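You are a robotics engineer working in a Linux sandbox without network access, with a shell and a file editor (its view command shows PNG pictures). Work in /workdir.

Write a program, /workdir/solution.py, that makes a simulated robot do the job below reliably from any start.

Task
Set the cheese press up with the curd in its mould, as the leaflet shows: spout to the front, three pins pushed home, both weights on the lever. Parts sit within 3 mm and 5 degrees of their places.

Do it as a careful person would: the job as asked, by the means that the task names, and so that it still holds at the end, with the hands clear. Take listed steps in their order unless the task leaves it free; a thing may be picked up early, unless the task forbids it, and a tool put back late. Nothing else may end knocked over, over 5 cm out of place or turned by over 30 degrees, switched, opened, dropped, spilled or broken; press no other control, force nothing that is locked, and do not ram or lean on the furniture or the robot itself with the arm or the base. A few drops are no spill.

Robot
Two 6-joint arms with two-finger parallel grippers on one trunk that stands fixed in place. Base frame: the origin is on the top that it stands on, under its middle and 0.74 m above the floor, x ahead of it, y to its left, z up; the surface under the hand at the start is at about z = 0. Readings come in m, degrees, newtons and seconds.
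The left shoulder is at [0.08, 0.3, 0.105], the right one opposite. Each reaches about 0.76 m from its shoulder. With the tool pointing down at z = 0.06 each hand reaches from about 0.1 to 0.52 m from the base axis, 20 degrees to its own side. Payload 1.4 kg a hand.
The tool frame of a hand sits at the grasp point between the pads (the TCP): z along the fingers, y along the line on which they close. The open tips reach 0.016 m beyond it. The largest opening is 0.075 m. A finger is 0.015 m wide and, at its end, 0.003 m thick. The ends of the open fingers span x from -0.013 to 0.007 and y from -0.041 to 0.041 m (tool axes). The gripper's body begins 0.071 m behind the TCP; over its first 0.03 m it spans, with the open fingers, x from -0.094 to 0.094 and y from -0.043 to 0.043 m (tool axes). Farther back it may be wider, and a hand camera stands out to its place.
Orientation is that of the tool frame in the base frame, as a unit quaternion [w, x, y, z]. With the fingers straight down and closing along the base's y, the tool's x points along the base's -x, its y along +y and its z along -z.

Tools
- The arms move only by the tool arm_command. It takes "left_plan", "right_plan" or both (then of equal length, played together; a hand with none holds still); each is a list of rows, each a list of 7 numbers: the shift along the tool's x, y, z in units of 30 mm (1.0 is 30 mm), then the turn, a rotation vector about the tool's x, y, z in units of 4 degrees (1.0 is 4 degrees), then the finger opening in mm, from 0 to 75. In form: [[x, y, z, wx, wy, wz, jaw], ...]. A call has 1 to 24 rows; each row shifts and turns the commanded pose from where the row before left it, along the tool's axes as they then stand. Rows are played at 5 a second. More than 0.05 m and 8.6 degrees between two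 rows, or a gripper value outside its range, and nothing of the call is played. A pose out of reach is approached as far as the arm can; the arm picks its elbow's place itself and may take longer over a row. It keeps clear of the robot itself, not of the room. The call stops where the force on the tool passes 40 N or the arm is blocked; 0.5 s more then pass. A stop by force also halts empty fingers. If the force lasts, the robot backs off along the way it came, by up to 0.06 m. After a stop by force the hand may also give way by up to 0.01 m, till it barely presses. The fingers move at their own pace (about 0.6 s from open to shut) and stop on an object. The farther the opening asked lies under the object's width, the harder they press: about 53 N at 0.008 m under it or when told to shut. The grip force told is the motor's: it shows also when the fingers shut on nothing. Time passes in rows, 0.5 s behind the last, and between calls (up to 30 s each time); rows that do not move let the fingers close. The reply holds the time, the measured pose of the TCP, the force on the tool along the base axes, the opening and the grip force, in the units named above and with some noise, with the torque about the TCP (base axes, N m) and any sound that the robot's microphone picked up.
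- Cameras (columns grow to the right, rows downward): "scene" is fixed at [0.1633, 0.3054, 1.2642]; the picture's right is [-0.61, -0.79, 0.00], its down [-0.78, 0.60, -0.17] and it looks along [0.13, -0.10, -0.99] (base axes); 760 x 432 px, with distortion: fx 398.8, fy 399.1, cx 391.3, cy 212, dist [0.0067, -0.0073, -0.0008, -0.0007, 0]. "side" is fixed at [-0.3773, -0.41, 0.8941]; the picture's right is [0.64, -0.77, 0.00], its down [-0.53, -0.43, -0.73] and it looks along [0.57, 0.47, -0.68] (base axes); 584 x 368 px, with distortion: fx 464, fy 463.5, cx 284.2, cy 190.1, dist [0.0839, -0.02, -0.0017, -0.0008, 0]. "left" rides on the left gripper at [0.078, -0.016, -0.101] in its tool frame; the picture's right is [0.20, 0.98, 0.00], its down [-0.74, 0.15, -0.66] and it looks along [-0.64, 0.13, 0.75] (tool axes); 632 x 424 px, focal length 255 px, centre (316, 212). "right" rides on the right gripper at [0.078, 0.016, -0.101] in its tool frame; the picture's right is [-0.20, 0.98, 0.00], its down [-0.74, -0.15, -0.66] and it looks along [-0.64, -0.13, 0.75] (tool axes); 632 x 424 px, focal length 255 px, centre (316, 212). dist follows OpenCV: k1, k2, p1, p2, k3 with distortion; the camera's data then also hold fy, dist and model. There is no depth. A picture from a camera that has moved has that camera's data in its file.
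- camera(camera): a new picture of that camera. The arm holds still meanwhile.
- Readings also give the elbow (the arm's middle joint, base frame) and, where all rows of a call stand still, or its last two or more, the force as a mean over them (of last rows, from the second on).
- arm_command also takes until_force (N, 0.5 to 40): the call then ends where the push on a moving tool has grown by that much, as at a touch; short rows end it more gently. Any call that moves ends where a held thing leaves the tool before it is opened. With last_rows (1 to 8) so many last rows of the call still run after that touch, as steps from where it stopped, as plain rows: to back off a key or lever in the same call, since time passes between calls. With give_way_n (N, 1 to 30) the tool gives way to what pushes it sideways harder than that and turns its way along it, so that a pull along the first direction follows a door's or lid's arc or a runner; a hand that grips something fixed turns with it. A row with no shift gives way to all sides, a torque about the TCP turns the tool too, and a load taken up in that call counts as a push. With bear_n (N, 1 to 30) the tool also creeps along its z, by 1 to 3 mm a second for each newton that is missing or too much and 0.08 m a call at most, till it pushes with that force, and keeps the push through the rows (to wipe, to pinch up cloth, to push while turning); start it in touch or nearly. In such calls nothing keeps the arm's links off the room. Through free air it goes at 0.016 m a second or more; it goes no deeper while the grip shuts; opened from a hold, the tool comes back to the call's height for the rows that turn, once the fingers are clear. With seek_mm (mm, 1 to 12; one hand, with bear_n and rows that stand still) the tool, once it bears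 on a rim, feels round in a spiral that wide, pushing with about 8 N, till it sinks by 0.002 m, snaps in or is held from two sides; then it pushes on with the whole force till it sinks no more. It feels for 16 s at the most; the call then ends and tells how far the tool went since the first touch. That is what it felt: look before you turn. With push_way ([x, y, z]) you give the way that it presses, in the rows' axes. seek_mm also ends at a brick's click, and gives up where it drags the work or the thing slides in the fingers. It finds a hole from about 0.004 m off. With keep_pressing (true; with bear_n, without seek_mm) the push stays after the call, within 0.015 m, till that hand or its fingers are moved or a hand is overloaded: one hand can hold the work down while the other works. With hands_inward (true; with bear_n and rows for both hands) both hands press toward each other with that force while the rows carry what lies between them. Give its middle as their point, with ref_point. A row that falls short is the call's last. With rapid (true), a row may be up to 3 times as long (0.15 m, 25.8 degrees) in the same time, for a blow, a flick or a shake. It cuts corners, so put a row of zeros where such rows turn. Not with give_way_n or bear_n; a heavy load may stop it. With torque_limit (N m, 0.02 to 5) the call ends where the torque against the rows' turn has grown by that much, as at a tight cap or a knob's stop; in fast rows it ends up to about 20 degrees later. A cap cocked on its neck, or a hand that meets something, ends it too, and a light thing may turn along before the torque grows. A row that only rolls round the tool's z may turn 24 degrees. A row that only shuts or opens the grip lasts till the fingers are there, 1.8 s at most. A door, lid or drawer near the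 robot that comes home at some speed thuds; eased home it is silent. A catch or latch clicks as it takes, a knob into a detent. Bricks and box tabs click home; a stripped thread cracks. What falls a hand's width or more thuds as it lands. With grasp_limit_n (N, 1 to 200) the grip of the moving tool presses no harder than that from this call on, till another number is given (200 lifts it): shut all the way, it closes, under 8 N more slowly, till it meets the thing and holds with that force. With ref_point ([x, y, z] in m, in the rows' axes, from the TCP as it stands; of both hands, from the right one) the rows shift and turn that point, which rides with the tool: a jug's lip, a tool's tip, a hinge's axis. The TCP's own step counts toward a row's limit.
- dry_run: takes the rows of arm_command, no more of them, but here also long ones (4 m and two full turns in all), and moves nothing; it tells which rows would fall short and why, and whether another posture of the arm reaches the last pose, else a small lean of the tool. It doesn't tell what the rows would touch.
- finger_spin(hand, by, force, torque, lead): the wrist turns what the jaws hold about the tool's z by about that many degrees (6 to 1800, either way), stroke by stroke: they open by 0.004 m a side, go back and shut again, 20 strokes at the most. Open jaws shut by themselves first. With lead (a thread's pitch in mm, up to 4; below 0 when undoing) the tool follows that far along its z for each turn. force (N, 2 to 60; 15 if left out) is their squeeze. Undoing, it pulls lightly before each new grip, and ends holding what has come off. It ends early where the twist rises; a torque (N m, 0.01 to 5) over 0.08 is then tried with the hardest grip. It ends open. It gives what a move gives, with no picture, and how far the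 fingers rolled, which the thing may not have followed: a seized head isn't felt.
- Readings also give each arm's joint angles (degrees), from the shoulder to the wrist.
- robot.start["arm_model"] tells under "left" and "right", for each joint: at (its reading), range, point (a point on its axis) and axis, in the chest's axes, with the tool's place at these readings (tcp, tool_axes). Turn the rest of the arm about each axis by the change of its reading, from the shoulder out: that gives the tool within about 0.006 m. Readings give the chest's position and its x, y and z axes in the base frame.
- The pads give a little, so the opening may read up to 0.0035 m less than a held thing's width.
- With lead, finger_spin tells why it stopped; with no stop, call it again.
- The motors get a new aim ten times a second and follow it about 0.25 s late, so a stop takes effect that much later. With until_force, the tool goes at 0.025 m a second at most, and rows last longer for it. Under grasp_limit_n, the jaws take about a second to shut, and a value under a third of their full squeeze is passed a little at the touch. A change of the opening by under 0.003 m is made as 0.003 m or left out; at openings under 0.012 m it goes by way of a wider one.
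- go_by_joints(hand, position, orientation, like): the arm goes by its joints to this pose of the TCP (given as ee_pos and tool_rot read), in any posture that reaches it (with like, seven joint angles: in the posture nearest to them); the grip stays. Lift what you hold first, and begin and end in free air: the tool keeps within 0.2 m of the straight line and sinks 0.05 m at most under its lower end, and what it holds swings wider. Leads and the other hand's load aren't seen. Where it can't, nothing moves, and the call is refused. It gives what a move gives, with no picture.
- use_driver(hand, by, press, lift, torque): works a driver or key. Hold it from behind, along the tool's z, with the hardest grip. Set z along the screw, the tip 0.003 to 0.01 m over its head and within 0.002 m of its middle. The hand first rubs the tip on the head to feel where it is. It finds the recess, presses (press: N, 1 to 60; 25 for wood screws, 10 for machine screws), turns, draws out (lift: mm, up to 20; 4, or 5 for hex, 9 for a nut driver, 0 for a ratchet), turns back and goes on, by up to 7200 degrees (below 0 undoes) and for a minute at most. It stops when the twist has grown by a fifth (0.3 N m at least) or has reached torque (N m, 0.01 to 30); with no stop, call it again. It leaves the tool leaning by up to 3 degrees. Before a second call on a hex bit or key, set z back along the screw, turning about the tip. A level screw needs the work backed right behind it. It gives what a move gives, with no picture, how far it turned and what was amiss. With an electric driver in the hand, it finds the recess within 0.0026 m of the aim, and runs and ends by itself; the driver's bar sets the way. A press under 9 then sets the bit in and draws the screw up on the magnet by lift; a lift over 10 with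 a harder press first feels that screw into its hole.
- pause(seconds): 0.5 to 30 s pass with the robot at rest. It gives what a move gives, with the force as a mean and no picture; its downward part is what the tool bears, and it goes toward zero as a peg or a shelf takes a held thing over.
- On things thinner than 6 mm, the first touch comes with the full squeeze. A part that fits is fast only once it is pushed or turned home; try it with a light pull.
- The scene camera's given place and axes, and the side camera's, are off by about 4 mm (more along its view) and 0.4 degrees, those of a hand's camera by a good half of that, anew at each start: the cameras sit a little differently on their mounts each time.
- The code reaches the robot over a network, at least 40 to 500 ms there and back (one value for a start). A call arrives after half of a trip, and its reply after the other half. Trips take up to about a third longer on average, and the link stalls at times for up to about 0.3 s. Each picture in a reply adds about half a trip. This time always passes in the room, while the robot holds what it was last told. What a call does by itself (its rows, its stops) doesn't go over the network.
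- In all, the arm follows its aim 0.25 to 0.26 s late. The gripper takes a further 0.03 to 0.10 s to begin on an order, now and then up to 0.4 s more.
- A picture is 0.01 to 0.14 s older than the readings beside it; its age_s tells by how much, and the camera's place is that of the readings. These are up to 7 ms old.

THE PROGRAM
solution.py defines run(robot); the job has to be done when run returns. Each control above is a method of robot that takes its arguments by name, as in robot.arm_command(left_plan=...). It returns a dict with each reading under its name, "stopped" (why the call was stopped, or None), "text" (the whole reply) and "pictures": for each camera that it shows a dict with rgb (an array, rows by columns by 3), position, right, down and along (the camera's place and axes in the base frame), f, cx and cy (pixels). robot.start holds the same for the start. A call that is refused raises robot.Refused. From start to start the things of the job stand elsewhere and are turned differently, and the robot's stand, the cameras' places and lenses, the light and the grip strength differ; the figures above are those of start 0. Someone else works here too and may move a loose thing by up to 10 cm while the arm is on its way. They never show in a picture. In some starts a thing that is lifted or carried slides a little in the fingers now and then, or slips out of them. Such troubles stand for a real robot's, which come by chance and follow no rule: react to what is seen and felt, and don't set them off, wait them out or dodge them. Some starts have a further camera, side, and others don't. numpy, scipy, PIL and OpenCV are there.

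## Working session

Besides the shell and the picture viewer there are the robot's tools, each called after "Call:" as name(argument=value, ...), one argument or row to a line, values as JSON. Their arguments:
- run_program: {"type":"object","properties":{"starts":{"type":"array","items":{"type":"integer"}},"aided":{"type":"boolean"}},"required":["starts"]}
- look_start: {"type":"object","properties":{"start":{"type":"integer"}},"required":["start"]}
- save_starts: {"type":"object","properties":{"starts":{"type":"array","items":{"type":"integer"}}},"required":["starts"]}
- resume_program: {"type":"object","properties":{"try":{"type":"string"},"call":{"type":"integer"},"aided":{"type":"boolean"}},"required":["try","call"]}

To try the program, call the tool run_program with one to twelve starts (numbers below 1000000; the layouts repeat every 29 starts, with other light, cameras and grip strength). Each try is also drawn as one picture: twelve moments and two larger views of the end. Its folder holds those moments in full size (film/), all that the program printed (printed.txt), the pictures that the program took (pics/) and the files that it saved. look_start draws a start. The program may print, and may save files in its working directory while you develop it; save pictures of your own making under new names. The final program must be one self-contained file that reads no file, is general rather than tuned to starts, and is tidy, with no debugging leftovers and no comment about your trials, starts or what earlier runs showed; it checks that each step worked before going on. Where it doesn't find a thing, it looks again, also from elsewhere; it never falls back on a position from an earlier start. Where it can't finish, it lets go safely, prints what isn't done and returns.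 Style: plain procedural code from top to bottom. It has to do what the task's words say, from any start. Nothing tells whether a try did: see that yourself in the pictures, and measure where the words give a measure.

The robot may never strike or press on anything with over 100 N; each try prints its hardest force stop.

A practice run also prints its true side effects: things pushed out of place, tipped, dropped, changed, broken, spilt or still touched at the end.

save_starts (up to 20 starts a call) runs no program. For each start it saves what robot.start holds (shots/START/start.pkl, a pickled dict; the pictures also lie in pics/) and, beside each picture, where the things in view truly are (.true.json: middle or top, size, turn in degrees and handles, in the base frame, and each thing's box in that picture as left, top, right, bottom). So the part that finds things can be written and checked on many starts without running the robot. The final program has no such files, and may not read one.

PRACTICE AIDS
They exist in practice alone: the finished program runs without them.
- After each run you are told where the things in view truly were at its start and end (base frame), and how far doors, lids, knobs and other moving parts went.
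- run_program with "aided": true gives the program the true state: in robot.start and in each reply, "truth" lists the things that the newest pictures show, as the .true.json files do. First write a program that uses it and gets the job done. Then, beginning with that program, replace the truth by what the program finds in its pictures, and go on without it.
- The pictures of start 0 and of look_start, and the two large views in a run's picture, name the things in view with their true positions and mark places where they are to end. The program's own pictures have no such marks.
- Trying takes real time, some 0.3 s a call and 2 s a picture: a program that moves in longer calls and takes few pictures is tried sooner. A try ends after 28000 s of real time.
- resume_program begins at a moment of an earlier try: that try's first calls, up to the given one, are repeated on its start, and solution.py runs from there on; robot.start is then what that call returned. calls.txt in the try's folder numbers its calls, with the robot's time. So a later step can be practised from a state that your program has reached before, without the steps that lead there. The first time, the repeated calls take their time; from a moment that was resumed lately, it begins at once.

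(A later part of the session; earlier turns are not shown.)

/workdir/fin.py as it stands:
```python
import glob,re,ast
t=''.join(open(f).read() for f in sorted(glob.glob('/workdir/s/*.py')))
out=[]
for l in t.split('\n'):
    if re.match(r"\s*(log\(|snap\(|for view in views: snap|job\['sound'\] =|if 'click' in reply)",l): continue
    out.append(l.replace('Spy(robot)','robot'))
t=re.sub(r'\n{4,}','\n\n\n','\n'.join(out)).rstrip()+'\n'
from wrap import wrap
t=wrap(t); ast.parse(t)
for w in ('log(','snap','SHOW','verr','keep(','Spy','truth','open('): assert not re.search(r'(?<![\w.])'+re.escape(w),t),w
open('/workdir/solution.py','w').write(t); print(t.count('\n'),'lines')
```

Call:
resume_program(
  try="048_start1036",
  call=362,
  aided=true,
)

```text
start 1036: the program ran to its end; ended at 929 s after 185 calls; force stops 0; side effects: none; picture: runs/049_start1036/film.png
truly, at the start (base frame, m): steel whey tray middle [0.325, 0.318, 0.009], turned 115.0 degrees; white cheese mould middle [0.279, 0.159, 0.039], turned -72.0 degrees; fresh curd middle [0.403, 0.153, 0.035], turned -84.0 degrees; green follower middle [0.101, 0.1, 0.017], turned 165.0 degrees; oak cross beam middle [0.165, -0.275, 0.012], turned -97.0 degrees; red press pin middle [0.384, -0.247, 0.008], turned -92.0 degrees; red press pin middle [0.293, -0.328, 0.008], turned -98.0 degrees; red press pin middle [0.406, -0.357, 0.008], turned -73.0 degrees; beech plunger middle [0.45, -0.024, 0.037], turned -104.0 degrees; ash lever middle [0.562, -0.382, 0.028], turned -65.0 degrees; iron press weight middle [0.232, -0.48, 0.009], turned -66.0 degrees; iron press weight middle [0.34, -0.481, 0.009], turned 134.0 degrees; curd stand middle [0.403, 0.153, 0.003], turned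 -84.0 degrees; cheese press leaflet middle [0.61, 0.326, 0.133], turned -93.0 degrees; plunger stand middle [0.233, -0.065, 0.013], turned -90.0 degrees
truly, at the end (base frame, m): steel whey tray middle [0.345, -0.081, 0.031], turned -89.0 degrees; white cheese mould middle [0.359, -0.081, 0.065], turned -32.0 degrees; fresh curd middle [0.36, -0.08, 0.055], turned -124.0 degrees; green follower middle [0.359, -0.082, 0.101], turned 104.0 degrees; oak cross beam middle [0.165, -0.275, 0.012], turned -97.0 degrees; red press pin middle [0.384, -0.247, 0.008], turned -92.0 degrees; red press pin middle [0.293, -0.328, 0.008], turned -98.0 degrees; red press pin middle [0.406, -0.357, 0.008], turned -73.0 degrees; beech plunger middle [0.45, -0.024, 0.037], turned -104.0 degrees; ash lever middle [0.562, -0.382, 0.028], turned -65.0 degrees; iron press weight middle [0.232, -0.48, 0.009], turned -66.0 degrees; iron press weight middle [0.34, -0.481, 0.009], turned 134.0 degrees
mould, try 1: the mould does not go in
mould, try 2: the mould does not go in
```

```bash
cd /workdir; export OMP_NUM_THREADS=1; python3 fin.py; python3 lint.py; wc -l solution.py; grep -nE "log\(|snap\(|pickle|open\(|Spy|verr|SHOW|truth" solution.py; cp solution.py old/clean_050.py; cp -r s old/s_050; sed -n 1,30p solution.py; sed -n '/^def without_cast/,/^def pixels/p;/^def push_home/,/^def off_middle/p;/^def drop_curd/,/^def back_out/p;/^def is_seated/,$p' solution.py
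```

```text
2541 lines
unused top ['run']
dups set()
2542 lines; >120: 0 >140: 0 >160 0 120
2541 solution.py
402:    tint = np.log(some / some[..., 1:2])
"""Sets up the cheese press: tray, mould, curd, follower, beam, two pins, plunger, lever, third pin, two weights.

Things are found by fitting their outlines to the pictures. The arms' readings are calibrated against the press,
which stands fixed, and every part is measured again in the hand before it goes into its place.
Lengths are in metres and poses are 4 x 4 matrices, unless a name or a note says otherwise.
"""
import cv2
import numpy as np
from scipy.spatial import ConvexHull
from scipy.spatial.transform import Rotation

# ---------------------------------------------------------------- poses

MM = 0.001
UP = np.array([0.0, 0.0, 1.0])


def unit(v):
    v = np.asarray(v, float)
    return v / np.maximum(np.linalg.norm(v, axis=-1, keepdims=True), 1e-12)


def pose(p=(0, 0, 0), R=None):
    p = np.asarray(p, float)
    T = np.zeros(p.shape[:-1] + (4, 4)) + np.eye(4)
    T[..., :3, 3] = p
    if R is not None:
        T[..., :3, :3] = R
    return T

def without_cast(rgb):
    """Takes the colour cast out of a picture, by giving the table its own blue. Highlights take less of a cast."""
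    some = rgb[::4, ::4] + 1e-3
    tint = np.log(some / some[..., 1:2])
    table = (tint[..., 0] < -0.12) & (tint[..., 2] > 0.13) & (some[..., 1] > 0.2)
    if table.mean() < 0.08:
        return rgb
    cast = np.clip(np.median(tint[table], 0) - TABLE_TINT, -0.1, 0.1)
    return np.minimum(rgb * np.exp(-cast * np.clip(2.3 - 2 * rgb[..., 1:2], 0.3, 1)), 1)


def make_view(picture):
    U, _, V = np.linalg.svd(np.array([picture['right'], picture['down'], picture['along']], float).T)
    smooth = without_cast(cv2.GaussianBlur(picture['rgb'].astype(np.float32) / 255, (0, 0), 0.6))
    return {'T': pose(picture['position'], U @ V), 'f': np.array([picture['f'], picture.get('fy', picture['f'])]),
            'c': np.array([picture['cx'], picture['cy']]) - 0.5, 'dist': np.array(picture.get('dist', np.zeros(5))),
            'lab': cv2.cvtColor(smooth, cv2.COLOR_RGB2Lab), 'size': smooth.shape[1::-1], 'arms': []}


def pixels(view, Y):
def push_home(job, arm, step):
    """Presses a pin in ever harder until it is seen to be home, or to lose ground because the fingers have met the
    press. One that sticks in the mouth of its hole is drawn out again."""
    before = np.inf
    for lead, near in ((9, 1.3), (16, 1.8), (24, 1.8), (32, 1.8)):
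        if feed(job, arm, step, -3, lead) > 11:
            feel_around(job, arm, step, 0.7 * lead)
            feed(job, arm, step, -3, lead)
        views = look_at_seat(job, arm, step, True)
        depth = seat_errors(job, arm, step)[0]
        if depth > 30 and lead > 9:
            setback = failure(arm, 'the %s sticks' % step['name'])
            aim_at(job, arm, step, step['entries'][0] + 4)
            if step['through']:
                check_pivot(job, views, 1.2)
            raise setback
        if depth < near or before + 0.4 < depth < 11 or np.linalg.norm(arm['force']) > 28:
            return
        before = depth


def off_middle(job, T):
def drop_curd(job, arm, step):
    """The mould jumps when the curd lands in it. The fingertips are kept just over its rim meanwhile, so that it stays
    in its ring."""
    tips = place(inv(job['parts']['mould']['T']) @ tool(arm), MM * np.array([(6, 0, 15), (-6, 0, 15)]))
    over_rim = tips[:, 2].min() / MM - 78
    if 3 < over_rim < 24:
        feed(job, arm, step, seat_errors(job, arm, step)[0] - over_rim + 2, 2)
    set_jaw(job, arm, 61)
    note(job, job['robot'].pause(seconds=1))


def set_part(job, arm, step):
    """Sets the held part in its seat and lets go; gives the arms whose cameras look at it."""
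    P = pose_of(job, arm['holds'])
    job['watched'], arm['slack'] = False, arm['aim'] - arm['q']
    if on_its_way(job, step, P):
        arm['turn'] = nearest_turn(job, step, P)
    else:
        arm['turn'] = seat_turn(job, arm, step)[1]
        park(job, other(job, arm))
        travel(job, arm, joints_for(arm, tool_goal(job, arm, step, hover(step))))
    insert(job, arm, step)
    look_at_seat(job, arm, step, True)
    if step['kind'] == 'curd':
        drop_curd(job, arm, step)
    let_go(job, arm)
    return [arm] + [other(job, arm)] * job['watched']


def back_out(job, arm, step):
def is_seated(job, step, thing, arms, allowance=1.0):
    """Checks a part with the hands' cameras from where they are and, in doubt, again from the best side.
    A pin that seems to stand out is rather pushed once more."""
    T = find_in_seat(job, step, thing, arms) if arms else None
    if settle(job, step, thing, T, allowance):
        return True
    if T is not None and step['kind'] == 'pin' and allowance < 1.07 and off_way(job, step, T)[0] > 2:
        return False
    return settle(job, step, thing, look_at_place(job, step, thing), allowance)


def is_filled(job, step):
    """Whether the step's part is the mould and has the curd in it already."""
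    return step['kind'] == 'mould' and 'curd' in job['parts']


def give_back(job, step):
    """Lays down what the hands hold. The mould is not lifted off its curd, but let go where it is."""
    for arm in job['arms'].values():
        if arm['holds'] and is_filled(job, step) and apart(pose_of(job, arm['holds']), seat_of(job, step))[0] < 0.04:
            let_go(job, arm)
        elif arm['holds']:
            back_out(job, arm, step)
            put_aside(job, arm)


def do_step(job, step):
    """Does one step of the leaflet, and after a setback tries again from what it then finds. Gives the arms that look
    on."""
    for arm in job['arms'].values():
        arm['failures'].clear()
    for attempt in range(9):
        allowance = 1 + 0.05 * attempt
        try:
            lost = check_hands(job) if attempt else None
            if (lost and np.linalg.norm(lost['near'] - seat_of(job, step)[:3, 3]) < 0.2
                    and is_seated(job, step, lost, [], allowance)):
                return []
            undone = [earlier for earlier in LEAFLET if earlier['name'] == step['through']
                      and earlier['name'] not in job['parts']]
            if undone or attempt in (2, 5) or is_filled(job, step):
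                give_back(job, step)
            for earlier in undone:
                do_step(job, earlier)
            thing = next_part(job, step)
            arms = set_part(job, bring(job, thing, step), step)
            if is_seated(job, step, thing, arms, allowance):
                return [arm for arm in arms if not parked(arm)]
            raise Setback('the %s is not in its seat' % step['name'])
        except Setback as setback:
            print('%s, try %d: %s' % (step['name'], attempt + 1, setback))
    raise Setback('the %s could not be set' % step['name'])


def keep_seated(job, step, arms):
    """Sets the part of an earlier step again if it has come out of its seat."""
    thing = job['parts'].pop(step['name'])
    thing['state'] = 'loose'
    if not is_seated(job, step, thing, arms):
        print('The %s has come out of its seat.' % step['name'])
        do_step(job, step)


def lower_and_let_go(job, arm):
    """Where a held thing cannot be laid down anywhere, lowers it until something bears it and opens the fingers."""
    for _ in range(20):
        if tool(arm)[2, 3] < 30 * MM or glide(job, arm, at(0, 0, -20) @ tool(arm), 0.004, until_force=6)['stopped']:
            break
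    let_go(job, arm)


def clear_hands(job, step):
    """Lays down what the hands still hold and takes them away from the press."""
    for attempt in range(5):
        try:
            check_hands(job)
            if attempt < 3:
                give_back(job, step)
            for arm in list(job['arms'].values())[::-1 if attempt % 2 else 1]:
                if arm['holds']:
                    lower_and_let_go(job, arm)
                park(job, arm)
            return
        except Setback as setback:
            print('While clearing the hands: %s' % setback)


def run(robot):
    job = new_job(robot)
    try:
        get_bearings(job)
        for step in LEAFLET:
            arms = do_step(job, step)
            if step['onto'] == 'mould':
                keep_seated(job, LEAFLET[1], arms)
    except Setback as setback:
        print('Stopped: %s.' % setback)
    left = [step for step in LEAFLET if step['name'] not in job['parts']]
    clear_hands(job, (left or LEAFLET)[0])
    print('Not done: %s.' % ', '.join(step['name'] for step in left) if left else 'The cheese press is set up.')
```

Call:
run_program(
  starts=[1037,1038,1039,1040,1041,1042,1043,1044,1045,1046,1047,1048],
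)

```text
start 1037: the program ran to its end; ended at 1288 s after 723 calls; force stops 0; side effects: none; picture: runs/050_start1037/film.png
truly, at the start (base frame, m): steel whey tray middle [0.274, 0.625, 0.009], turned -18.0 degrees; white cheese mould middle [0.222, 0.454, 0.039], turned -63.0 degrees; fresh curd middle [0.427, 0.412, 0.035], turned -102.0 degrees; green follower middle [0.499, 0.218, 0.017], turned 49.0 degrees; oak cross beam middle [0.146, 0.123, 0.012], turned -99.0 degrees; red press pin middle [0.306, 0.029, 0.008], turned -84.0 degrees; red press pin middle [0.312, -0.032, 0.008], turned -104.0 degrees; red press pin middle [0.415, -0.014, 0.008], turned -121.0 degrees; beech plunger middle [0.319, 0.409, 0.037], turned 152.0 degrees; ash lever middle [0.542, -0.01, 0.028], turned -65.0 degrees; iron press weight middle [0.249, -0.157, 0.009], turned -112.0 degrees; iron press weight middle [0.365, -0.19, 0.009], turned -97.0 degrees; curd stand middle [0.427, 0.412, 0.003], turned -102.0 degrees; plunger stand middle [0.233, 0.235, 0.013], turned -90.0 degrees; cheese press leaflet middle [0.635, 0.556, 0.133], turned -91.0 degrees
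truly, at the end (base frame, m): steel whey tray middle [0.345, 0.219, 0.031], turned -89.0 degrees; white cheese mould middle [0.358, 0.219, 0.065], turned -109.0 degrees; fresh curd middle [0.358, 0.217, 0.055], turned -132.0 degrees; green follower middle [0.357, 0.219, 0.101], turned 103.0 degrees; oak cross beam middle [0.358, 0.22, 0.152], turned -90.0 degrees; red press pin middle [0.356, 0.32, 0.206], turned -90.0 degrees; red press pin middle [0.346, 0.12, 0.152], turned -90.0 degrees; red press pin middle [0.346, 0.32, 0.152], turned -90.0 degrees; beech plunger middle [0.358, 0.219, 0.154], turned -174.0 degrees; ash lever middle [0.358, 0.205, 0.218], turned -90.0 degrees; iron press weight middle [0.358, 0.084, 0.212], turned -91.0 degrees; iron press weight middle [0.357, 0.084, 0.229], turned -60.0 degrees; separator disc middle [0.163, -0.776, 0.013], turned -90.0 degrees; separator disc middle [0.163, -0.869, 0.013], turned -90.0 degrees; separator disc middle [0.255, -0.776, 0.013], turned -90.0 degrees; separator disc middle [0.255, -0.869, 0.013], turned -90.0 degrees
The cheese press is set up.

start 1038: the program ran to its end; ended at 1322 s after 699 calls; force stops 0; side effects: none; picture: runs/050_start1038/film.png
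truly, at the start (base frame, m): steel whey tray middle [0.218, 0.673, 0.009], turned 141.0 degrees; white cheese mould middle [0.216, 0.375, 0.039], turned -94.0 degrees; fresh curd middle [0.362, 0.487, 0.035], turned -107.0 degrees; green follower middle [0.081, 0.153, 0.017], turned -178.0 degrees; oak cross beam middle [0.254, -0.013, 0.012], turned -95.0 degrees; red press pin middle [0.353, 0.048, 0.008], turned -92.0 degrees; red press pin middle [0.397, -0.028, 0.008], turned -60.0 degrees; red press pin middle [0.348, -0.1, 0.008], turned -86.0 degrees; beech plunger middle [0.453, 0.227, 0.037], turned 133.0 degrees; ash lever middle [0.515, -0.035, 0.028], turned -112.0 degrees; iron press weight middle [0.17, -0.104, 0.009], turned 117.0 degrees; iron press weight middle [0.345, -0.219, 0.009], turned -117.0 degrees; plunger stand middle [0.233, 0.235, 0.013], turned -90.0 degrees; curd stand middle [0.362, 0.487, 0.003], turned -107.0 degrees; cheese press leaflet middle [0.615, 0.519, 0.133], turned -74.0 degrees
truly, at the end (base frame, m): steel whey tray middle [0.345, 0.219, 0.031], turned -90.0 degrees; white cheese mould middle [0.357, 0.219, 0.065], turned -162.0 degrees; fresh curd middle [0.357, 0.218, 0.055], turned -155.0 degrees; green follower middle [0.356, 0.219, 0.101], turned -87.0 degrees; oak cross beam middle [0.359, 0.22, 0.152], turned -90.0 degrees; red press pin middle [0.356, 0.32, 0.206], turned -90.0 degrees; red press pin middle [0.346, 0.32, 0.152], turned -89.0 degrees; red press pin middle [0.346, 0.12, 0.152], turned -91.0 degrees; beech plunger middle [0.359, 0.22, 0.154], turned -154.0 degrees; ash lever middle [0.358, 0.205, 0.218], turned -90.0 degrees; iron press weight middle [0.359, 0.084, 0.212], turned 160.0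 degrees; iron press weight middle [0.359, 0.083, 0.229], turned -91.0 degrees; separator disc middle [0.163, -0.776, 0.013], turned -90.0 degrees; separator disc middle [0.255, -0.776, 0.013], turned -90.0 degrees; separator disc middle [0.163, -0.869, 0.013], turned -90.0 degrees; separator disc middle [0.255, -0.869, 0.013], turned -90.0 degrees
The cheese press is set up.

start 1039: the program ran to its end; ended at 1687 s after 822 calls; force stops 0; side effects: none; picture: runs/050_start1039/film.png
truly, at the start (base frame, m): steel whey tray middle [0.25, 0.055, 0.009], turned -163.0 degrees; white cheese mould middle [0.308, -0.079, 0.039], turned -90.0 degrees; fresh curd middle [0.404, -0.037, 0.035], turned -83.0 degrees; green follower middle [0.25, -0.482, 0.017], turned -113.0 degrees; oak cross beam middle [0.101, -0.555, 0.012], turned 114.0 degrees; red press pin middle [0.438, -0.471, 0.008], turned -59.0 degrees; red press pin middle [0.452, -0.559, 0.008], turned -113.0 degrees; red press pin middle [0.266, -0.572, 0.008], turned -115.0 degrees; beech plunger middle [0.193, -0.139, 0.037], turned -29.0 degrees; ash lever middle [0.569, -0.549, 0.028], turned -81.0 degrees; iron press weight middle [0.267, -0.647, 0.009], turned -88.0 degrees; iron press weight middle [0.369, -0.641, 0.009], turned -105.0 degrees; cheese press leaflet middle [0.591, 0.1, 0.133], turned -83.0 degrees; curd stand middle [0.404, -0.037, 0.003], turned -83.0 degrees; plunger stand middle [0.222, -0.173, 0.013], turned -123.0 degrees
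truly, at the end (base frame, m): steel whey tray middle [0.346, -0.28, 0.031], turned -90.0 degrees; white cheese mould middle [0.358, -0.28, 0.065], turned -125.0 degrees; fresh curd middle [0.357, -0.28, 0.055], turned -122.0 degrees; green follower middle [0.359, -0.279, 0.101], turned -65.0 degrees; oak cross beam middle [0.358, -0.28, 0.152], turned -90.0 degrees; red press pin middle [0.346, -0.38, 0.152], turned -91.0 degrees; red press pin middle [0.346, -0.18, 0.152], turned -91.0 degrees; red press pin middle [0.356, -0.18, 0.206], turned -90.0 degrees; beech plunger middle [0.359, -0.28, 0.154], turned -65.0 degrees; ash lever middle [0.358, -0.295, 0.218], turned -90.0 degrees; iron press weight middle [0.359, -0.416, 0.212], turned -77.0 degrees; iron press weight middle [0.358, -0.417, 0.229], turned -92.0 degrees
beam, try 1: the beam is not where it was seen
beam, try 2: the beam is not in its seat
plunger, try 1: the plunger is not where it was seen
The cheese press is set up.

start 1040: the program ran to its end; ended at 1204 s after 699 calls; force stops 0; side effects: none; picture: runs/050_start1040/film.png
truly, at the start (base frame, m): steel whey tray middle [0.206, 0.422, 0.009], turned -7.0 degrees; white cheese mould middle [0.204, 0.243, 0.039], turned -123.0 degrees; fresh curd middle [0.357, 0.252, 0.035], turned -144.0 degrees; green follower middle [0.149, 0.046, 0.017], turned -109.0 degrees; oak cross beam middle [0.25, -0.179, 0.012], turned -86.0 degrees; red press pin middle [0.367, -0.166, 0.008], turned -113.0 degrees; red press pin middle [0.367, -0.213, 0.008], turned -89.0 degrees; red press pin middle [0.342, -0.293, 0.008], turned -9.0 degrees; beech plunger middle [0.154, -0.083, 0.037], turned -82.0 degrees; ash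 lever middle [0.497, -0.235, 0.028], turned -82.0 degrees; iron press weight middle [0.176, -0.236, 0.009], turned -87.0 degrees; iron press weight middle [0.386, -0.384, 0.009], turned -79.0 degrees; curd stand middle [0.356, 0.276, 0.003], turned -76.0 degrees; cheese press leaflet middle [0.538, 0.306, 0.133], turned -86.0 degrees; plunger stand middle [0.233, 0.035, 0.013], turned -90.0 degrees
truly, at the end (base frame, m): steel whey tray middle [0.345, 0.019, 0.031], turned -90.0 degrees; white cheese mould middle [0.358, 0.02, 0.065], turned -149.0 degrees; fresh curd middle [0.359, 0.021, 0.055], turned -169.0 degrees; green follower middle [0.358, 0.021, 0.101], turned -140.0 degrees; oak cross beam middle [0.358, 0.02, 0.152], turned -90.0 degrees; red press pin middle [0.355, 0.12, 0.206], turned -90.0 degrees; red press pin middle [0.346, -0.08, 0.152], turned -90.0 degrees; red press pin middle [0.346, 0.12, 0.152], turned -89.0 degrees; beech plunger middle [0.358, 0.02, 0.154], turned -51.0 degrees; ash lever middle [0.358, 0.005, 0.218], turned -90.0 degrees; iron press weight middle [0.358, -0.117, 0.212], turned -57.0 degrees; iron press weight middle [0.358, -0.116, 0.229], turned -20.0 degrees
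The cheese press is set up.

start 1041: the program ran to its end; ended at 1407 s after 814 calls; force stops 0; side effects: none; picture: runs/050_start1041/film.png
truly, at the start (base frame, m): steel whey tray middle [0.267, 0.497, 0.009], turned 95.0 degrees; white cheese mould middle [0.3, 0.322, 0.039], turned -86.0 degrees; fresh curd middle [0.446, 0.344, 0.035], turned -88.0 degrees; green follower middle [0.224, 0.218, 0.017], turned 165.0 degrees; oak cross beam middle [0.15, -0.149, 0.012], turned -16.0 degrees; red press pin middle [0.264, -0.025, 0.008], turned -126.0 degrees; red press pin middle [0.364, -0.086, 0.008], turned -119.0 degrees; red press pin middle [0.416, -0.171, 0.008], turned -86.0 degrees; beech plunger middle [0.486, 0.143, 0.037], turned 45.0 degrees; ash lever middle [0.518, -0.199, 0.028], turned -81.0 degrees; iron press weight middle [0.212, -0.262, 0.009], turned -64.0 degrees; iron press weight middle [0.385, -0.238, 0.009], turned -83.0 degrees; curd stand middle [0.446, 0.344, 0.003], turned -88.0 degrees; plunger stand middle [0.233, 0.135, 0.013], turned -90.0 degrees; cheese press leaflet middle [0.627, 0.426, 0.133], turned -98.0 degrees
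truly, at the end (base frame, m): steel whey tray middle [0.344, 0.121, 0.031], turned -90.0 degrees; white cheese mould middle [0.358, 0.12, 0.065], turned -117.0 degrees; fresh curd middle [0.357, 0.119, 0.055], turned -157.0 degrees; green follower middle [0.358, 0.12, 0.101], turned 135.0 degrees; oak cross beam middle [0.359, 0.119, 0.152], turned -90.0 degrees; red press pin middle [0.346, 0.22, 0.152], turned -90.0 degrees; red press pin middle [0.355, 0.22, 0.206], turned -90.0 degrees; red press pin middle [0.346, 0.02, 0.152], turned -90.0 degrees; beech plunger middle [0.359, 0.119, 0.154], turned 81.0 degrees; ash lever middle [0.358, 0.106, 0.218], turned -90.0 degrees; iron press weight middle [0.358, -0.016, 0.229], turned -35.0 degrees; iron press weight middle [0.358, -0.016, 0.212], turned -38.0 degrees; separator disc middle [0.163, -0.876, 0.013], turned -90.0 degrees
beam, try 1: the beam has met something on its way
right pin, try 1: the right pin is not in its seat
The cheese press is set up.

start 1042: the program ran to its end; ended at 1224 s after 723 calls; force stops 0; side effects: none; picture: runs/050_start1042/film.png
truly, at the start (base frame, m): steel whey tray middle [0.333, 0.568, 0.009], turned -73.0 degrees; white cheese mould middle [0.249, 0.412, 0.039], turned -95.0 degrees; fresh curd middle [0.429, 0.425, 0.035], turned -87.0 degrees; green follower middle [0.221, 0.31, 0.017], turned 18.0 degrees; oak cross beam middle [0.167, -0.001, 0.012], turned 127.0 degrees; red press pin middle [0.439, -0.058, 0.008], turned -42.0 degrees; red press pin middle [0.337, -0.089, 0.008], turned -104.0 degrees; red press pin middle [0.266, -0.15, 0.008], turned -92.0 degrees; beech plunger middle [0.162, 0.476, 0.037], turned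 142.0 degrees; ash lever middle [0.575, -0.079, 0.028], turned -107.0 degrees; iron press weight middle [0.193, -0.238, 0.009], turned -75.0 degrees; iron press weight middle [0.29, -0.214, 0.009], turned -108.0 degrees; curd stand middle [0.429, 0.425, 0.003], turned -87.0 degrees; plunger stand middle [0.233, 0.185, 0.013], turned -90.0 degrees; cheese press leaflet middle [0.664, 0.446, 0.133], turned -87.0 degrees
truly, at the end (base frame, m): steel whey tray middle [0.344, 0.17, 0.031], turned -90.0 degrees; white cheese mould middle [0.357, 0.169, 0.065], turned -138.0 degrees; fresh curd middle [0.358, 0.168, 0.055], turned -132.0 degrees; green follower middle [0.356, 0.169, 0.101], turned -46.0 degrees; oak cross beam middle [0.359, 0.17, 0.152], turned 90.0 degrees; red press pin middle [0.355, 0.27, 0.206], turned -90.0 degrees; red press pin middle [0.346, 0.27, 0.152], turned -90.0 degrees; red press pin middle [0.346, 0.07, 0.152], turned -90.0 degrees; beech plunger middle [0.359, 0.17, 0.154], turned 56.0 degrees; ash lever middle [0.358, 0.155, 0.218], turned -90.0 degrees; iron press weight middle [0.359, 0.033, 0.212], turned -43.0 degrees; iron press weight middle [0.358, 0.033, 0.229], turned -85.0 degrees; separator disc middle [0.163, -0.826, 0.013], turned -90.0 degrees; separator disc middle [0.255, -0.826, 0.013], turned -90.0 degrees; separator disc middle [0.163, -0.919, 0.013], turned -90.0 degrees
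The cheese press is set up.

start 1043: the program ran to its end; ended at 1568 s after 950 calls; force stops 0; side effects: none; picture: runs/050_start1043/film.png
truly, at the start (base frame, m): steel whey tray middle [0.256, 0.314, 0.009], turned -39.0 degrees; white cheese mould middle [0.165, 0.036, 0.039], turned -98.0 degrees; fresh curd middle [0.426, 0.16, 0.035], turned -79.0 degrees; green follower middle [0.524, -0.104, 0.017], turned -157.0 degrees; oak cross beam middle [0.216, -0.308, 0.012], turned -92.0 degrees; red press pin middle [0.369, -0.281, 0.008], turned -91.0 degrees; red press pin middle [0.312, -0.339, 0.008], turned -89.0 degrees; red press pin middle [0.311, -0.391, 0.008], turned -73.0 degrees; beech plunger middle [0.151, -0.083, 0.037], turned -50.0 degrees; ash lever middle [0.51, -0.388, 0.028], turned -63.0 degrees; iron press weight middle [0.137, -0.425, 0.009], turned -59.0 degrees; iron press weight middle [0.367, -0.498, 0.009], turned -56.0 degrees; curd stand middle [0.426, 0.16, 0.003], turned -79.0 degrees; cheese press leaflet middle [0.624, 0.32, 0.133], turned -90.0 degrees; plunger stand middle [0.233, -0.065, 0.013], turned -90.0 degrees
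truly, at the end (base frame, m): steel whey tray middle [0.344, -0.08, 0.031], turned -90.0 degrees; white cheese mould middle [0.358, -0.079, 0.065], turned -81.0 degrees; green follower middle [0.358, -0.08, 0.101], turned -166.0 degrees; oak cross beam middle [0.358, -0.081, 0.152], turned -90.0 degrees; red press pin middle [0.345, 0.02, 0.152], turned -90.0 degrees; red press pin middle [0.356, 0.02, 0.206], turned -90.0 degrees; red press pin middle [0.346, -0.18, 0.152], turned -90.0 degrees; beech plunger middle [0.358, -0.081, 0.154], turned 95.0 degrees; ash lever middle [0.358, -0.094, 0.218], turned -90.0 degrees; iron press weight middle [0.359, -0.216, 0.229], turned -34.0 degrees; iron press weight middle [0.358, -0.215, 0.212], turned -4.0 degrees
right pin, try 1: the right pin is not in its seat
plunger, try 1: the plunger is not where it was seen
plunger, try 2: the plunger had to be put down to be taken anew
The cheese press is set up.

start 1044: the program ran to its end; ended at 1475 s after 806 calls; force stops 0; side effects: none; picture: runs/050_start1044/film.png
truly, at the start (base frame, m): steel whey tray middle [0.297, 0.536, 0.009], turned -91.0 degrees; white cheese mould middle [0.248, 0.358, 0.039], turned -102.0 degrees; fresh curd middle [0.37, 0.363, 0.035], turned 172.0 degrees; green follower middle [0.092, 0.008, 0.017], turned 178.0 degrees; oak cross beam middle [0.26, -0.101, 0.012], turned -89.0 degrees; red press pin middle [0.363, -0.074, 0.008], turned -97.0 degrees; red press pin middle [0.395, -0.142, 0.008], turned -93.0 degrees; red press pin middle [0.391, -0.188, 0.008], turned -93.0 degrees; beech plunger middle [0.547, 0.068, 0.037], turned 166.0 degrees; ash lever middle [0.534, -0.211, 0.028], turned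 -59.0 degrees; iron press weight middle [0.173, -0.23, 0.009], turned -59.0 degrees; iron press weight middle [0.345, -0.253, 0.009], turned 172.0 degrees; curd stand middle [0.384, 0.343, 0.003], turned -99.0 degrees; plunger stand middle [0.233, 0.135, 0.013], turned -90.0 degrees; cheese press leaflet middle [0.629, 0.438, 0.133], turned -97.0 degrees
truly, at the end (base frame, m): steel whey tray middle [0.344, 0.119, 0.031], turned -89.0 degrees; white cheese mould middle [0.358, 0.119, 0.065], turned -161.0 degrees; fresh curd middle [0.358, 0.12, 0.055], turned 143.0 degrees; green follower middle [0.358, 0.121, 0.101], turned -51.0 degrees; oak cross beam middle [0.359, 0.12, 0.152], turned -90.0 degrees; red press pin middle [0.355, 0.22, 0.206], turned -90.0 degrees; red press pin middle [0.346, 0.22, 0.152], turned -91.0 degrees; red press pin middle [0.346, 0.02, 0.152], turned -91.0 degrees; beech plunger middle [0.359, 0.12, 0.154], turned -177.0 degrees; ash lever middle [0.358, 0.105, 0.218], turned -90.0 degrees; iron press weight middle [0.358, -0.017, 0.212], turned -30.0 degrees; iron press weight middle [0.358, -0.016, 0.229], turned -154.0 degrees; separator disc middle [0.163, -0.876, 0.013], turned -90.0 degrees
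The mould has come out of its seat.
right pin, try 1: the right pin is not in its seat
The cheese press is set up.

start 1045: the program ran to its end; ended at 1284 s after 718 calls; force stops 0; side effects: none; picture: runs/050_start1045/film.png
truly, at the start (base frame, m): steel whey tray middle [0.434, 0.236, 0.009], turned 60.0 degrees; white cheese mould middle [0.291, 0.057, 0.039], turned -179.0 degrees; fresh curd middle [0.394, 0.018, 0.035], turned 99.0 degrees; green follower middle [0.129, 0.084, 0.017], turned 2.0 degrees; oak cross beam middle [0.219, -0.392, 0.012], turned -112.0 degrees; red press pin middle [0.45, -0.337, 0.008], turned -65.0 degrees; red press pin middle [0.376, -0.418, 0.008], turned -91.0 degrees; red press pin middle [0.362, -0.471, 0.008], turned -112.0 degrees; beech plunger middle [0.13, -0.181, 0.037], turned -64.0 degrees; ash lever middle [0.552, -0.372, 0.028], turned -76.0 degrees; iron press weight middle [0.376, -0.629, 0.009], turned -91.0 degrees; iron press weight middle [0.355, -0.551, 0.009], turned 87.0 degrees; curd stand middle [0.412, 0.044, 0.003], turned -93.0 degrees; cheese press leaflet middle [0.642, 0.106, 0.133], turned -91.0 degrees; plunger stand middle [0.233, -0.165, 0.013], turned -90.0 degrees
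truly, at the end (base frame, m): steel whey tray middle [0.344, -0.18, 0.031], turned -90.0 degrees; white cheese mould middle [0.357, -0.18, 0.065], turned 138.0 degrees; fresh curd middle [0.357, -0.181, 0.055], turned 69.0 degrees; green follower middle [0.357, -0.179, 0.101], turned -73.0 degrees; oak cross beam middle [0.358, -0.18, 0.152], turned 90.0 degrees; red press pin middle [0.346, -0.28, 0.152], turned -89.0 degrees; red press pin middle [0.346, -0.08, 0.152], turned -89.0 degrees; red press pin middle [0.356, -0.08, 0.206], turned -90.0 degrees; beech plunger middle [0.358, -0.18, 0.154], turned -70.0 degrees; ash lever middle [0.358, -0.195, 0.218], turned -90.0 degrees; iron press weight middle [0.357, -0.316, 0.229], turned -43.0 degrees; iron press weight middle [0.358, -0.317, 0.212], turned 160.0 degrees
The cheese press is set up.

start 1046: the program ran to its end; ended at 1646 s after 814 calls; force stops 0; side effects: none; picture: runs/050_start1046/film.png
truly, at the start (base frame, m): steel whey tray middle [0.298, 0.083, 0.009], turned -80.0 degrees; white cheese mould middle [0.198, -0.152, 0.039], turned -109.0 degrees; fresh curd middle [0.411, -0.068, 0.035], turned -93.0 degrees; green follower middle [0.047, -0.116, 0.017], turned -179.0 degrees; oak cross beam middle [0.25, -0.468, 0.012], turned -91.0 degrees; red press pin middle [0.415, -0.48, 0.008], turned -62.0 degrees; red press pin middle [0.354, -0.535, 0.008], turned -88.0 degrees; red press pin middle [0.425, -0.588, 0.008], turned -73.0 degrees; beech plunger middle [0.181, -0.435, 0.037], turned -28.0 degrees; ash lever middle [0.543, -0.541, 0.028], turned -92.0 degrees; iron press weight middle [0.174, -0.634, 0.009], turned -122.0 degrees; iron press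 weight middle [0.32, -0.665, 0.009], turned 0.0 degrees; plunger stand middle [0.233, -0.265, 0.013], turned -90.0 degrees; cheese press leaflet middle [0.621, 0.005, 0.133], turned -100.0 degrees; curd stand middle [0.411, -0.068, 0.003], turned -93.0 degrees
truly, at the end (base frame, m): steel whey tray middle [0.346, -0.279, 0.031], turned -91.0 degrees; white cheese mould middle [0.358, -0.28, 0.065], turned -149.0 degrees; fresh curd middle [0.358, -0.28, 0.055], turned -119.0 degrees; green follower middle [0.357, -0.28, 0.101], turned 112.0 degrees; oak cross beam middle [0.359, -0.28, 0.152], turned -90.0 degrees; red press pin middle [0.355, -0.18, 0.206], turned -90.0 degrees; red press pin middle [0.346, -0.18, 0.152], turned -90.0 degrees; red press pin middle [0.346, -0.38, 0.152], turned -90.0 degrees; beech plunger middle [0.359, -0.28, 0.154], turned 50.0 degrees; ash lever middle [0.359, -0.295, 0.218], turned -89.0 degrees; iron press weight middle [0.36, -0.416, 0.212], turned -99.0 degrees; iron press weight middle [0.359, -0.417, 0.229], turned 21.0 degrees
left pin, try 1: the left pin is not in its seat
The cheese press is set up.

start 1047: the program ran to its end; ended at 1421 s after 763 calls; force stops 0; side effects: none; picture: runs/050_start1047/film.png
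truly, at the start (base frame, m): steel whey tray middle [0.258, 0.451, 0.009], turned 94.0 degrees; white cheese mould middle [0.17, 0.24, 0.039], turned -64.0 degrees; fresh curd middle [0.366, 0.243, 0.035], turned -76.0 degrees; green follower middle [0.087, 0.056, 0.017], turned 8.0 degrees; oak cross beam middle [0.146, -0.158, 0.012], turned 92.0 degrees; red press pin middle [0.393, -0.188, 0.008], turned -85.0 degrees; red press pin middle [0.245, -0.195, 0.008], turned -113.0 degrees; red press pin middle [0.386, -0.294, 0.008], turned -84.0 degrees; beech plunger middle [0.546, 0.013, 0.037], turned -9.0 degrees; ash lever middle [0.513, -0.231, 0.028], turned -69.0 degrees; iron press weight middle [0.265, -0.361, 0.009], turned -124.0 degrees; iron press weight middle [0.381, -0.372, 0.009], turned 37.0 degrees; curd stand middle [0.366, 0.243, 0.003], turned -76.0 degrees; cheese press leaflet middle [0.595, 0.287, 0.133], turned -102.0 degrees; plunger stand middle [0.233, 0.035, 0.013], turned -90.0 degrees
truly, at the end (base frame, m): steel whey tray middle [0.344, 0.02, 0.031], turned -90.0 degrees; white cheese mould middle [0.357, 0.02, 0.065], turned -97.0 degrees; green follower middle [0.358, 0.02, 0.101], turned -31.0 degrees; oak cross beam middle [0.359, 0.02, 0.152], turned 90.0 degrees; red press pin middle [0.355, 0.12, 0.206], turned -89.0 degrees; red press pin middle [0.346, 0.12, 0.152], turned -90.0 degrees; red press pin middle [0.346, -0.08, 0.152], turned -90.0 degrees; beech plunger middle [0.359, 0.02, 0.154], turned -4.0 degrees; ash lever middle [0.359, 0.005, 0.218], turned -90.0 degrees; iron press weight middle [0.36, -0.115, 0.212], turned -57.0 degrees; iron press weight middle [0.36, -0.115, 0.229], turned 74.0 degrees
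The cheese press is set up.

start 1048: the program ran to its end; ended at 1144 s after 642 calls; force stops 0; side effects: none; picture: runs/050_start1048/film.png
truly, at the start (base frame, m): steel whey tray middle [0.281, 0.471, 0.009], turned 29.0 degrees; white cheese mould middle [0.238, 0.292, 0.039], turned -112.0 degrees; fresh curd middle [0.37, 0.287, 0.035], turned -94.0 degrees; green follower middle [0.152, 0.001, 0.017], turned -153.0 degrees; oak cross beam middle [0.522, 0.07, 0.012], turned -96.0 degrees; red press pin middle [0.306, -0.109, 0.008], turned -90.0 degrees; red press pin middle [0.329, -0.164, 0.008], turned -101.0 degrees; red press pin middle [0.364, -0.244, 0.008], turned -98.0 degrees; beech plunger middle [0.224, -0.15, 0.037], turned 77.0 degrees; ash lever middle [0.5, -0.225, 0.028], turned -62.0 degrees; iron press weight middle [0.213, -0.326, 0.009], turned -125.0 degrees; iron press weight middle [0.301, -0.332, 0.009], turned -115.0 degrees; curd stand middle [0.37, 0.287, 0.003], turned -94.0 degrees; cheese press leaflet middle [0.622, 0.463, 0.133], turned -105.0 degrees; plunger stand middle [0.233, 0.085, 0.013], turned -90.0 degrees
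truly, at the end (base frame, m): steel whey tray middle [0.345, 0.069, 0.031], turned -90.0 degrees; white cheese mould middle [0.358, 0.069, 0.065], turned -157.0 degrees; fresh curd middle [0.357, 0.068, 0.055], turned -141.0 degrees; green follower middle [0.358, 0.07, 0.101], turned -124.0 degrees; oak cross beam middle [0.359, 0.07, 0.152], turned -90.0 degrees; red press pin middle [0.356, 0.17, 0.206], turned -90.0 degrees; red press pin middle [0.346, 0.17, 0.152], turned -90.0 degrees; red press pin middle [0.346, -0.03, 0.152], turned -90.0 degrees; beech plunger middle [0.359, 0.07, 0.154], turned 108.0 degrees; ash lever middle [0.358, 0.056, 0.218], turned -90.0 degrees; iron press weight middle [0.359, -0.065, 0.212], turned -27.0 degrees; iron press weight middle [0.358, -0.065, 0.229], turned -73.0 degrees; separator disc middle [0.163, -0.926, 0.013], turned -90.0 degrees
The cheese press is set up.
```

```bash
cd /workdir; cmp solution.py old/clean_050.py && cmp solution.py runs/050_start1048/solution.py && echo "solution.py is the tested clean build"; ls runs/050_start1043/film | tail -3; python3 - <<'E'
import cv2,glob,os,numpy as np
ims=[]
for d in sorted(glob.glob('runs/050_start*')):
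    fs=sorted([f for f in glob.glob(d+'/pics/*.png') if 'left' in f or 'right' in f],key=lambda f:int(os.path.basename(f).split('_')[0]))
    film=cv2.imread(d+'/film.png')[618:982,0:640]
    im=cv2.resize(film[40:330,60:580],(375,210),interpolation=cv2.INTER_AREA); cv2.putText(im,d[-4:],(3,14),0,0.5,(0,255,255),2)
    ims.append(im)
cv2.imwrite('v/a.png',np.vstack([np.hstack(ims[i:i+4]) for i in range(0,12,4)]))
E
```

```text
solution.py is the tested clean build
09_1245s.png
10_1366s.png
11_1568s.png
```

View /workdir/v/a.png

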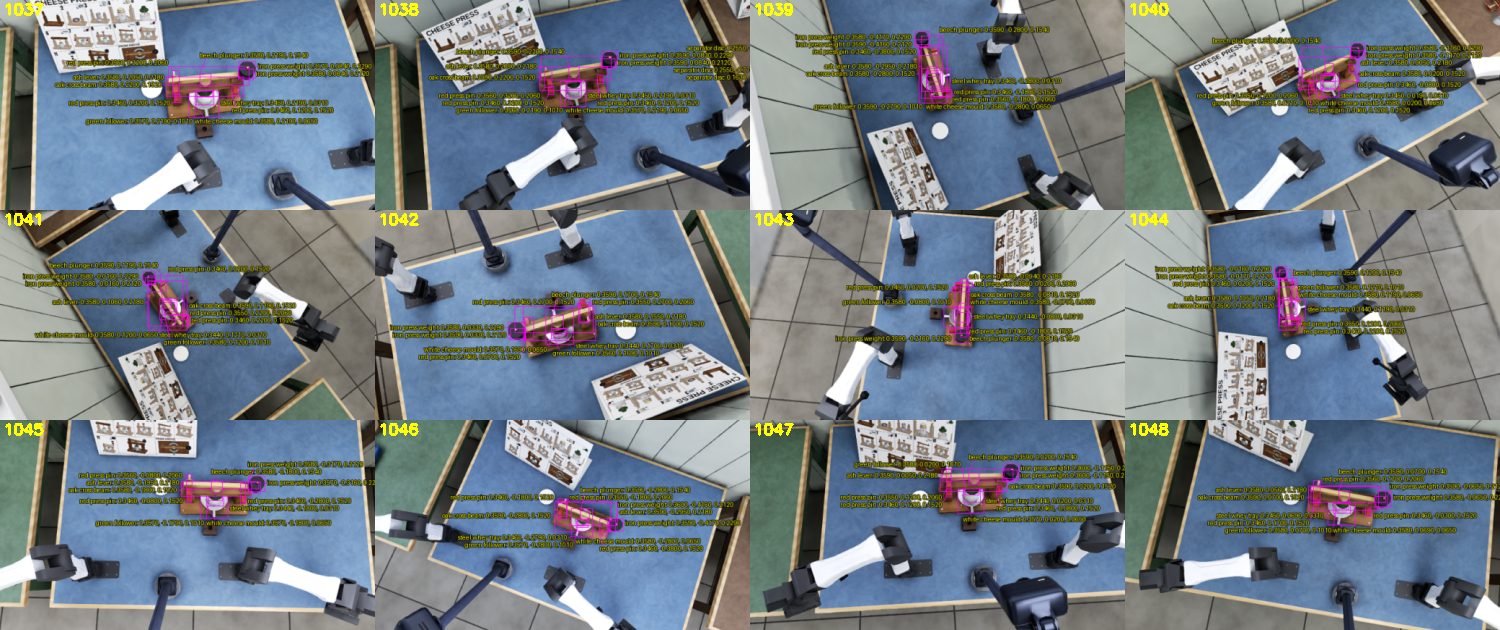

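View /workdir/runs/050_start1043/film.png

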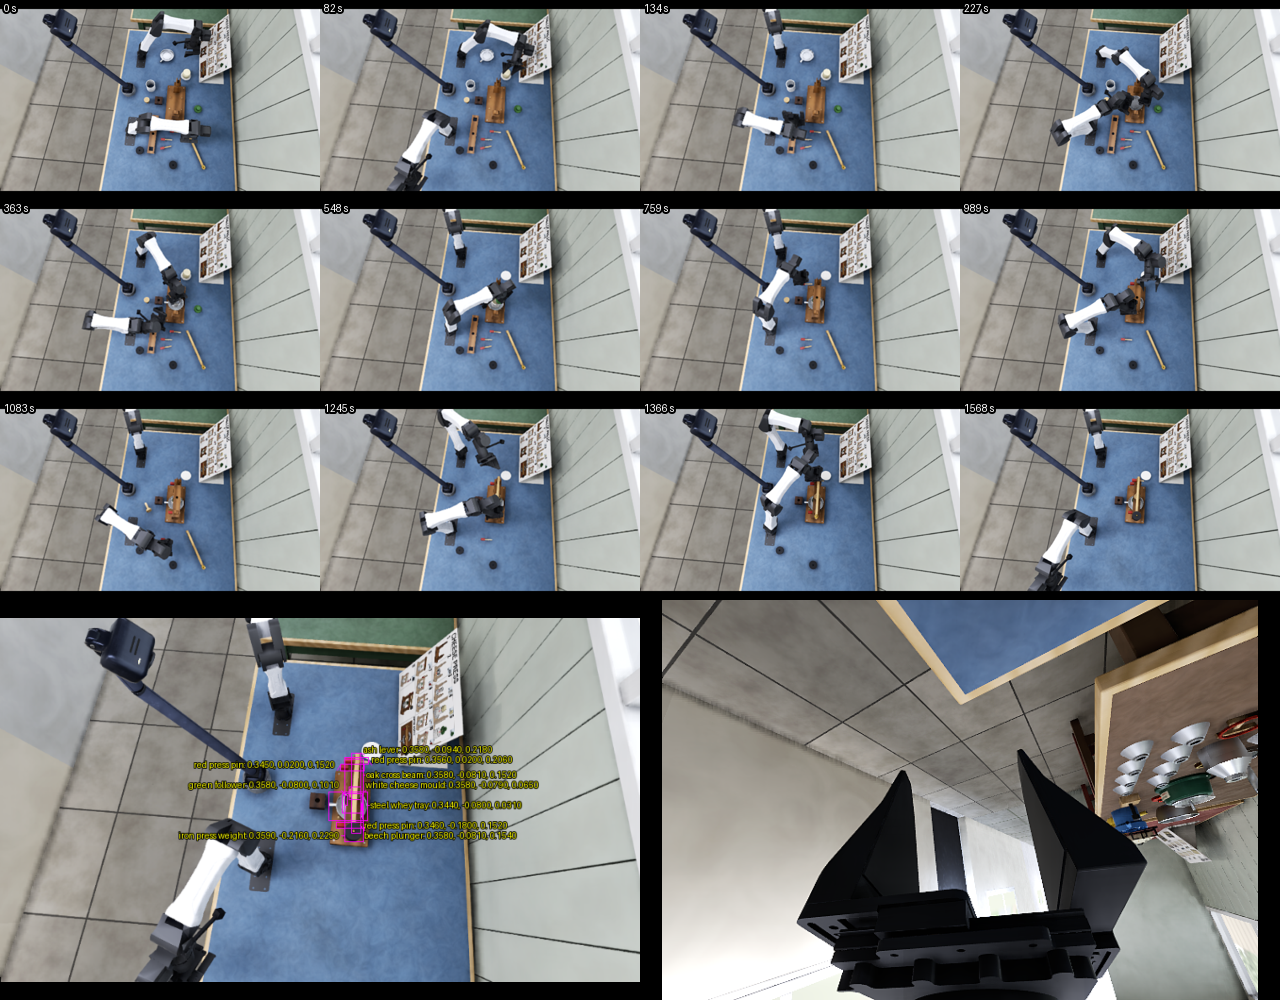

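```bash
cd /workdir && cmp solution.py old/clean_050.py && echo identical && python3 -m py_compile solution.py && wc -l solution.py && grep -nE "open\(|pickle|imwrite|\.save\(|truth|np\.load" solution.py | head
```

```text
identical
2541 solution.py
```

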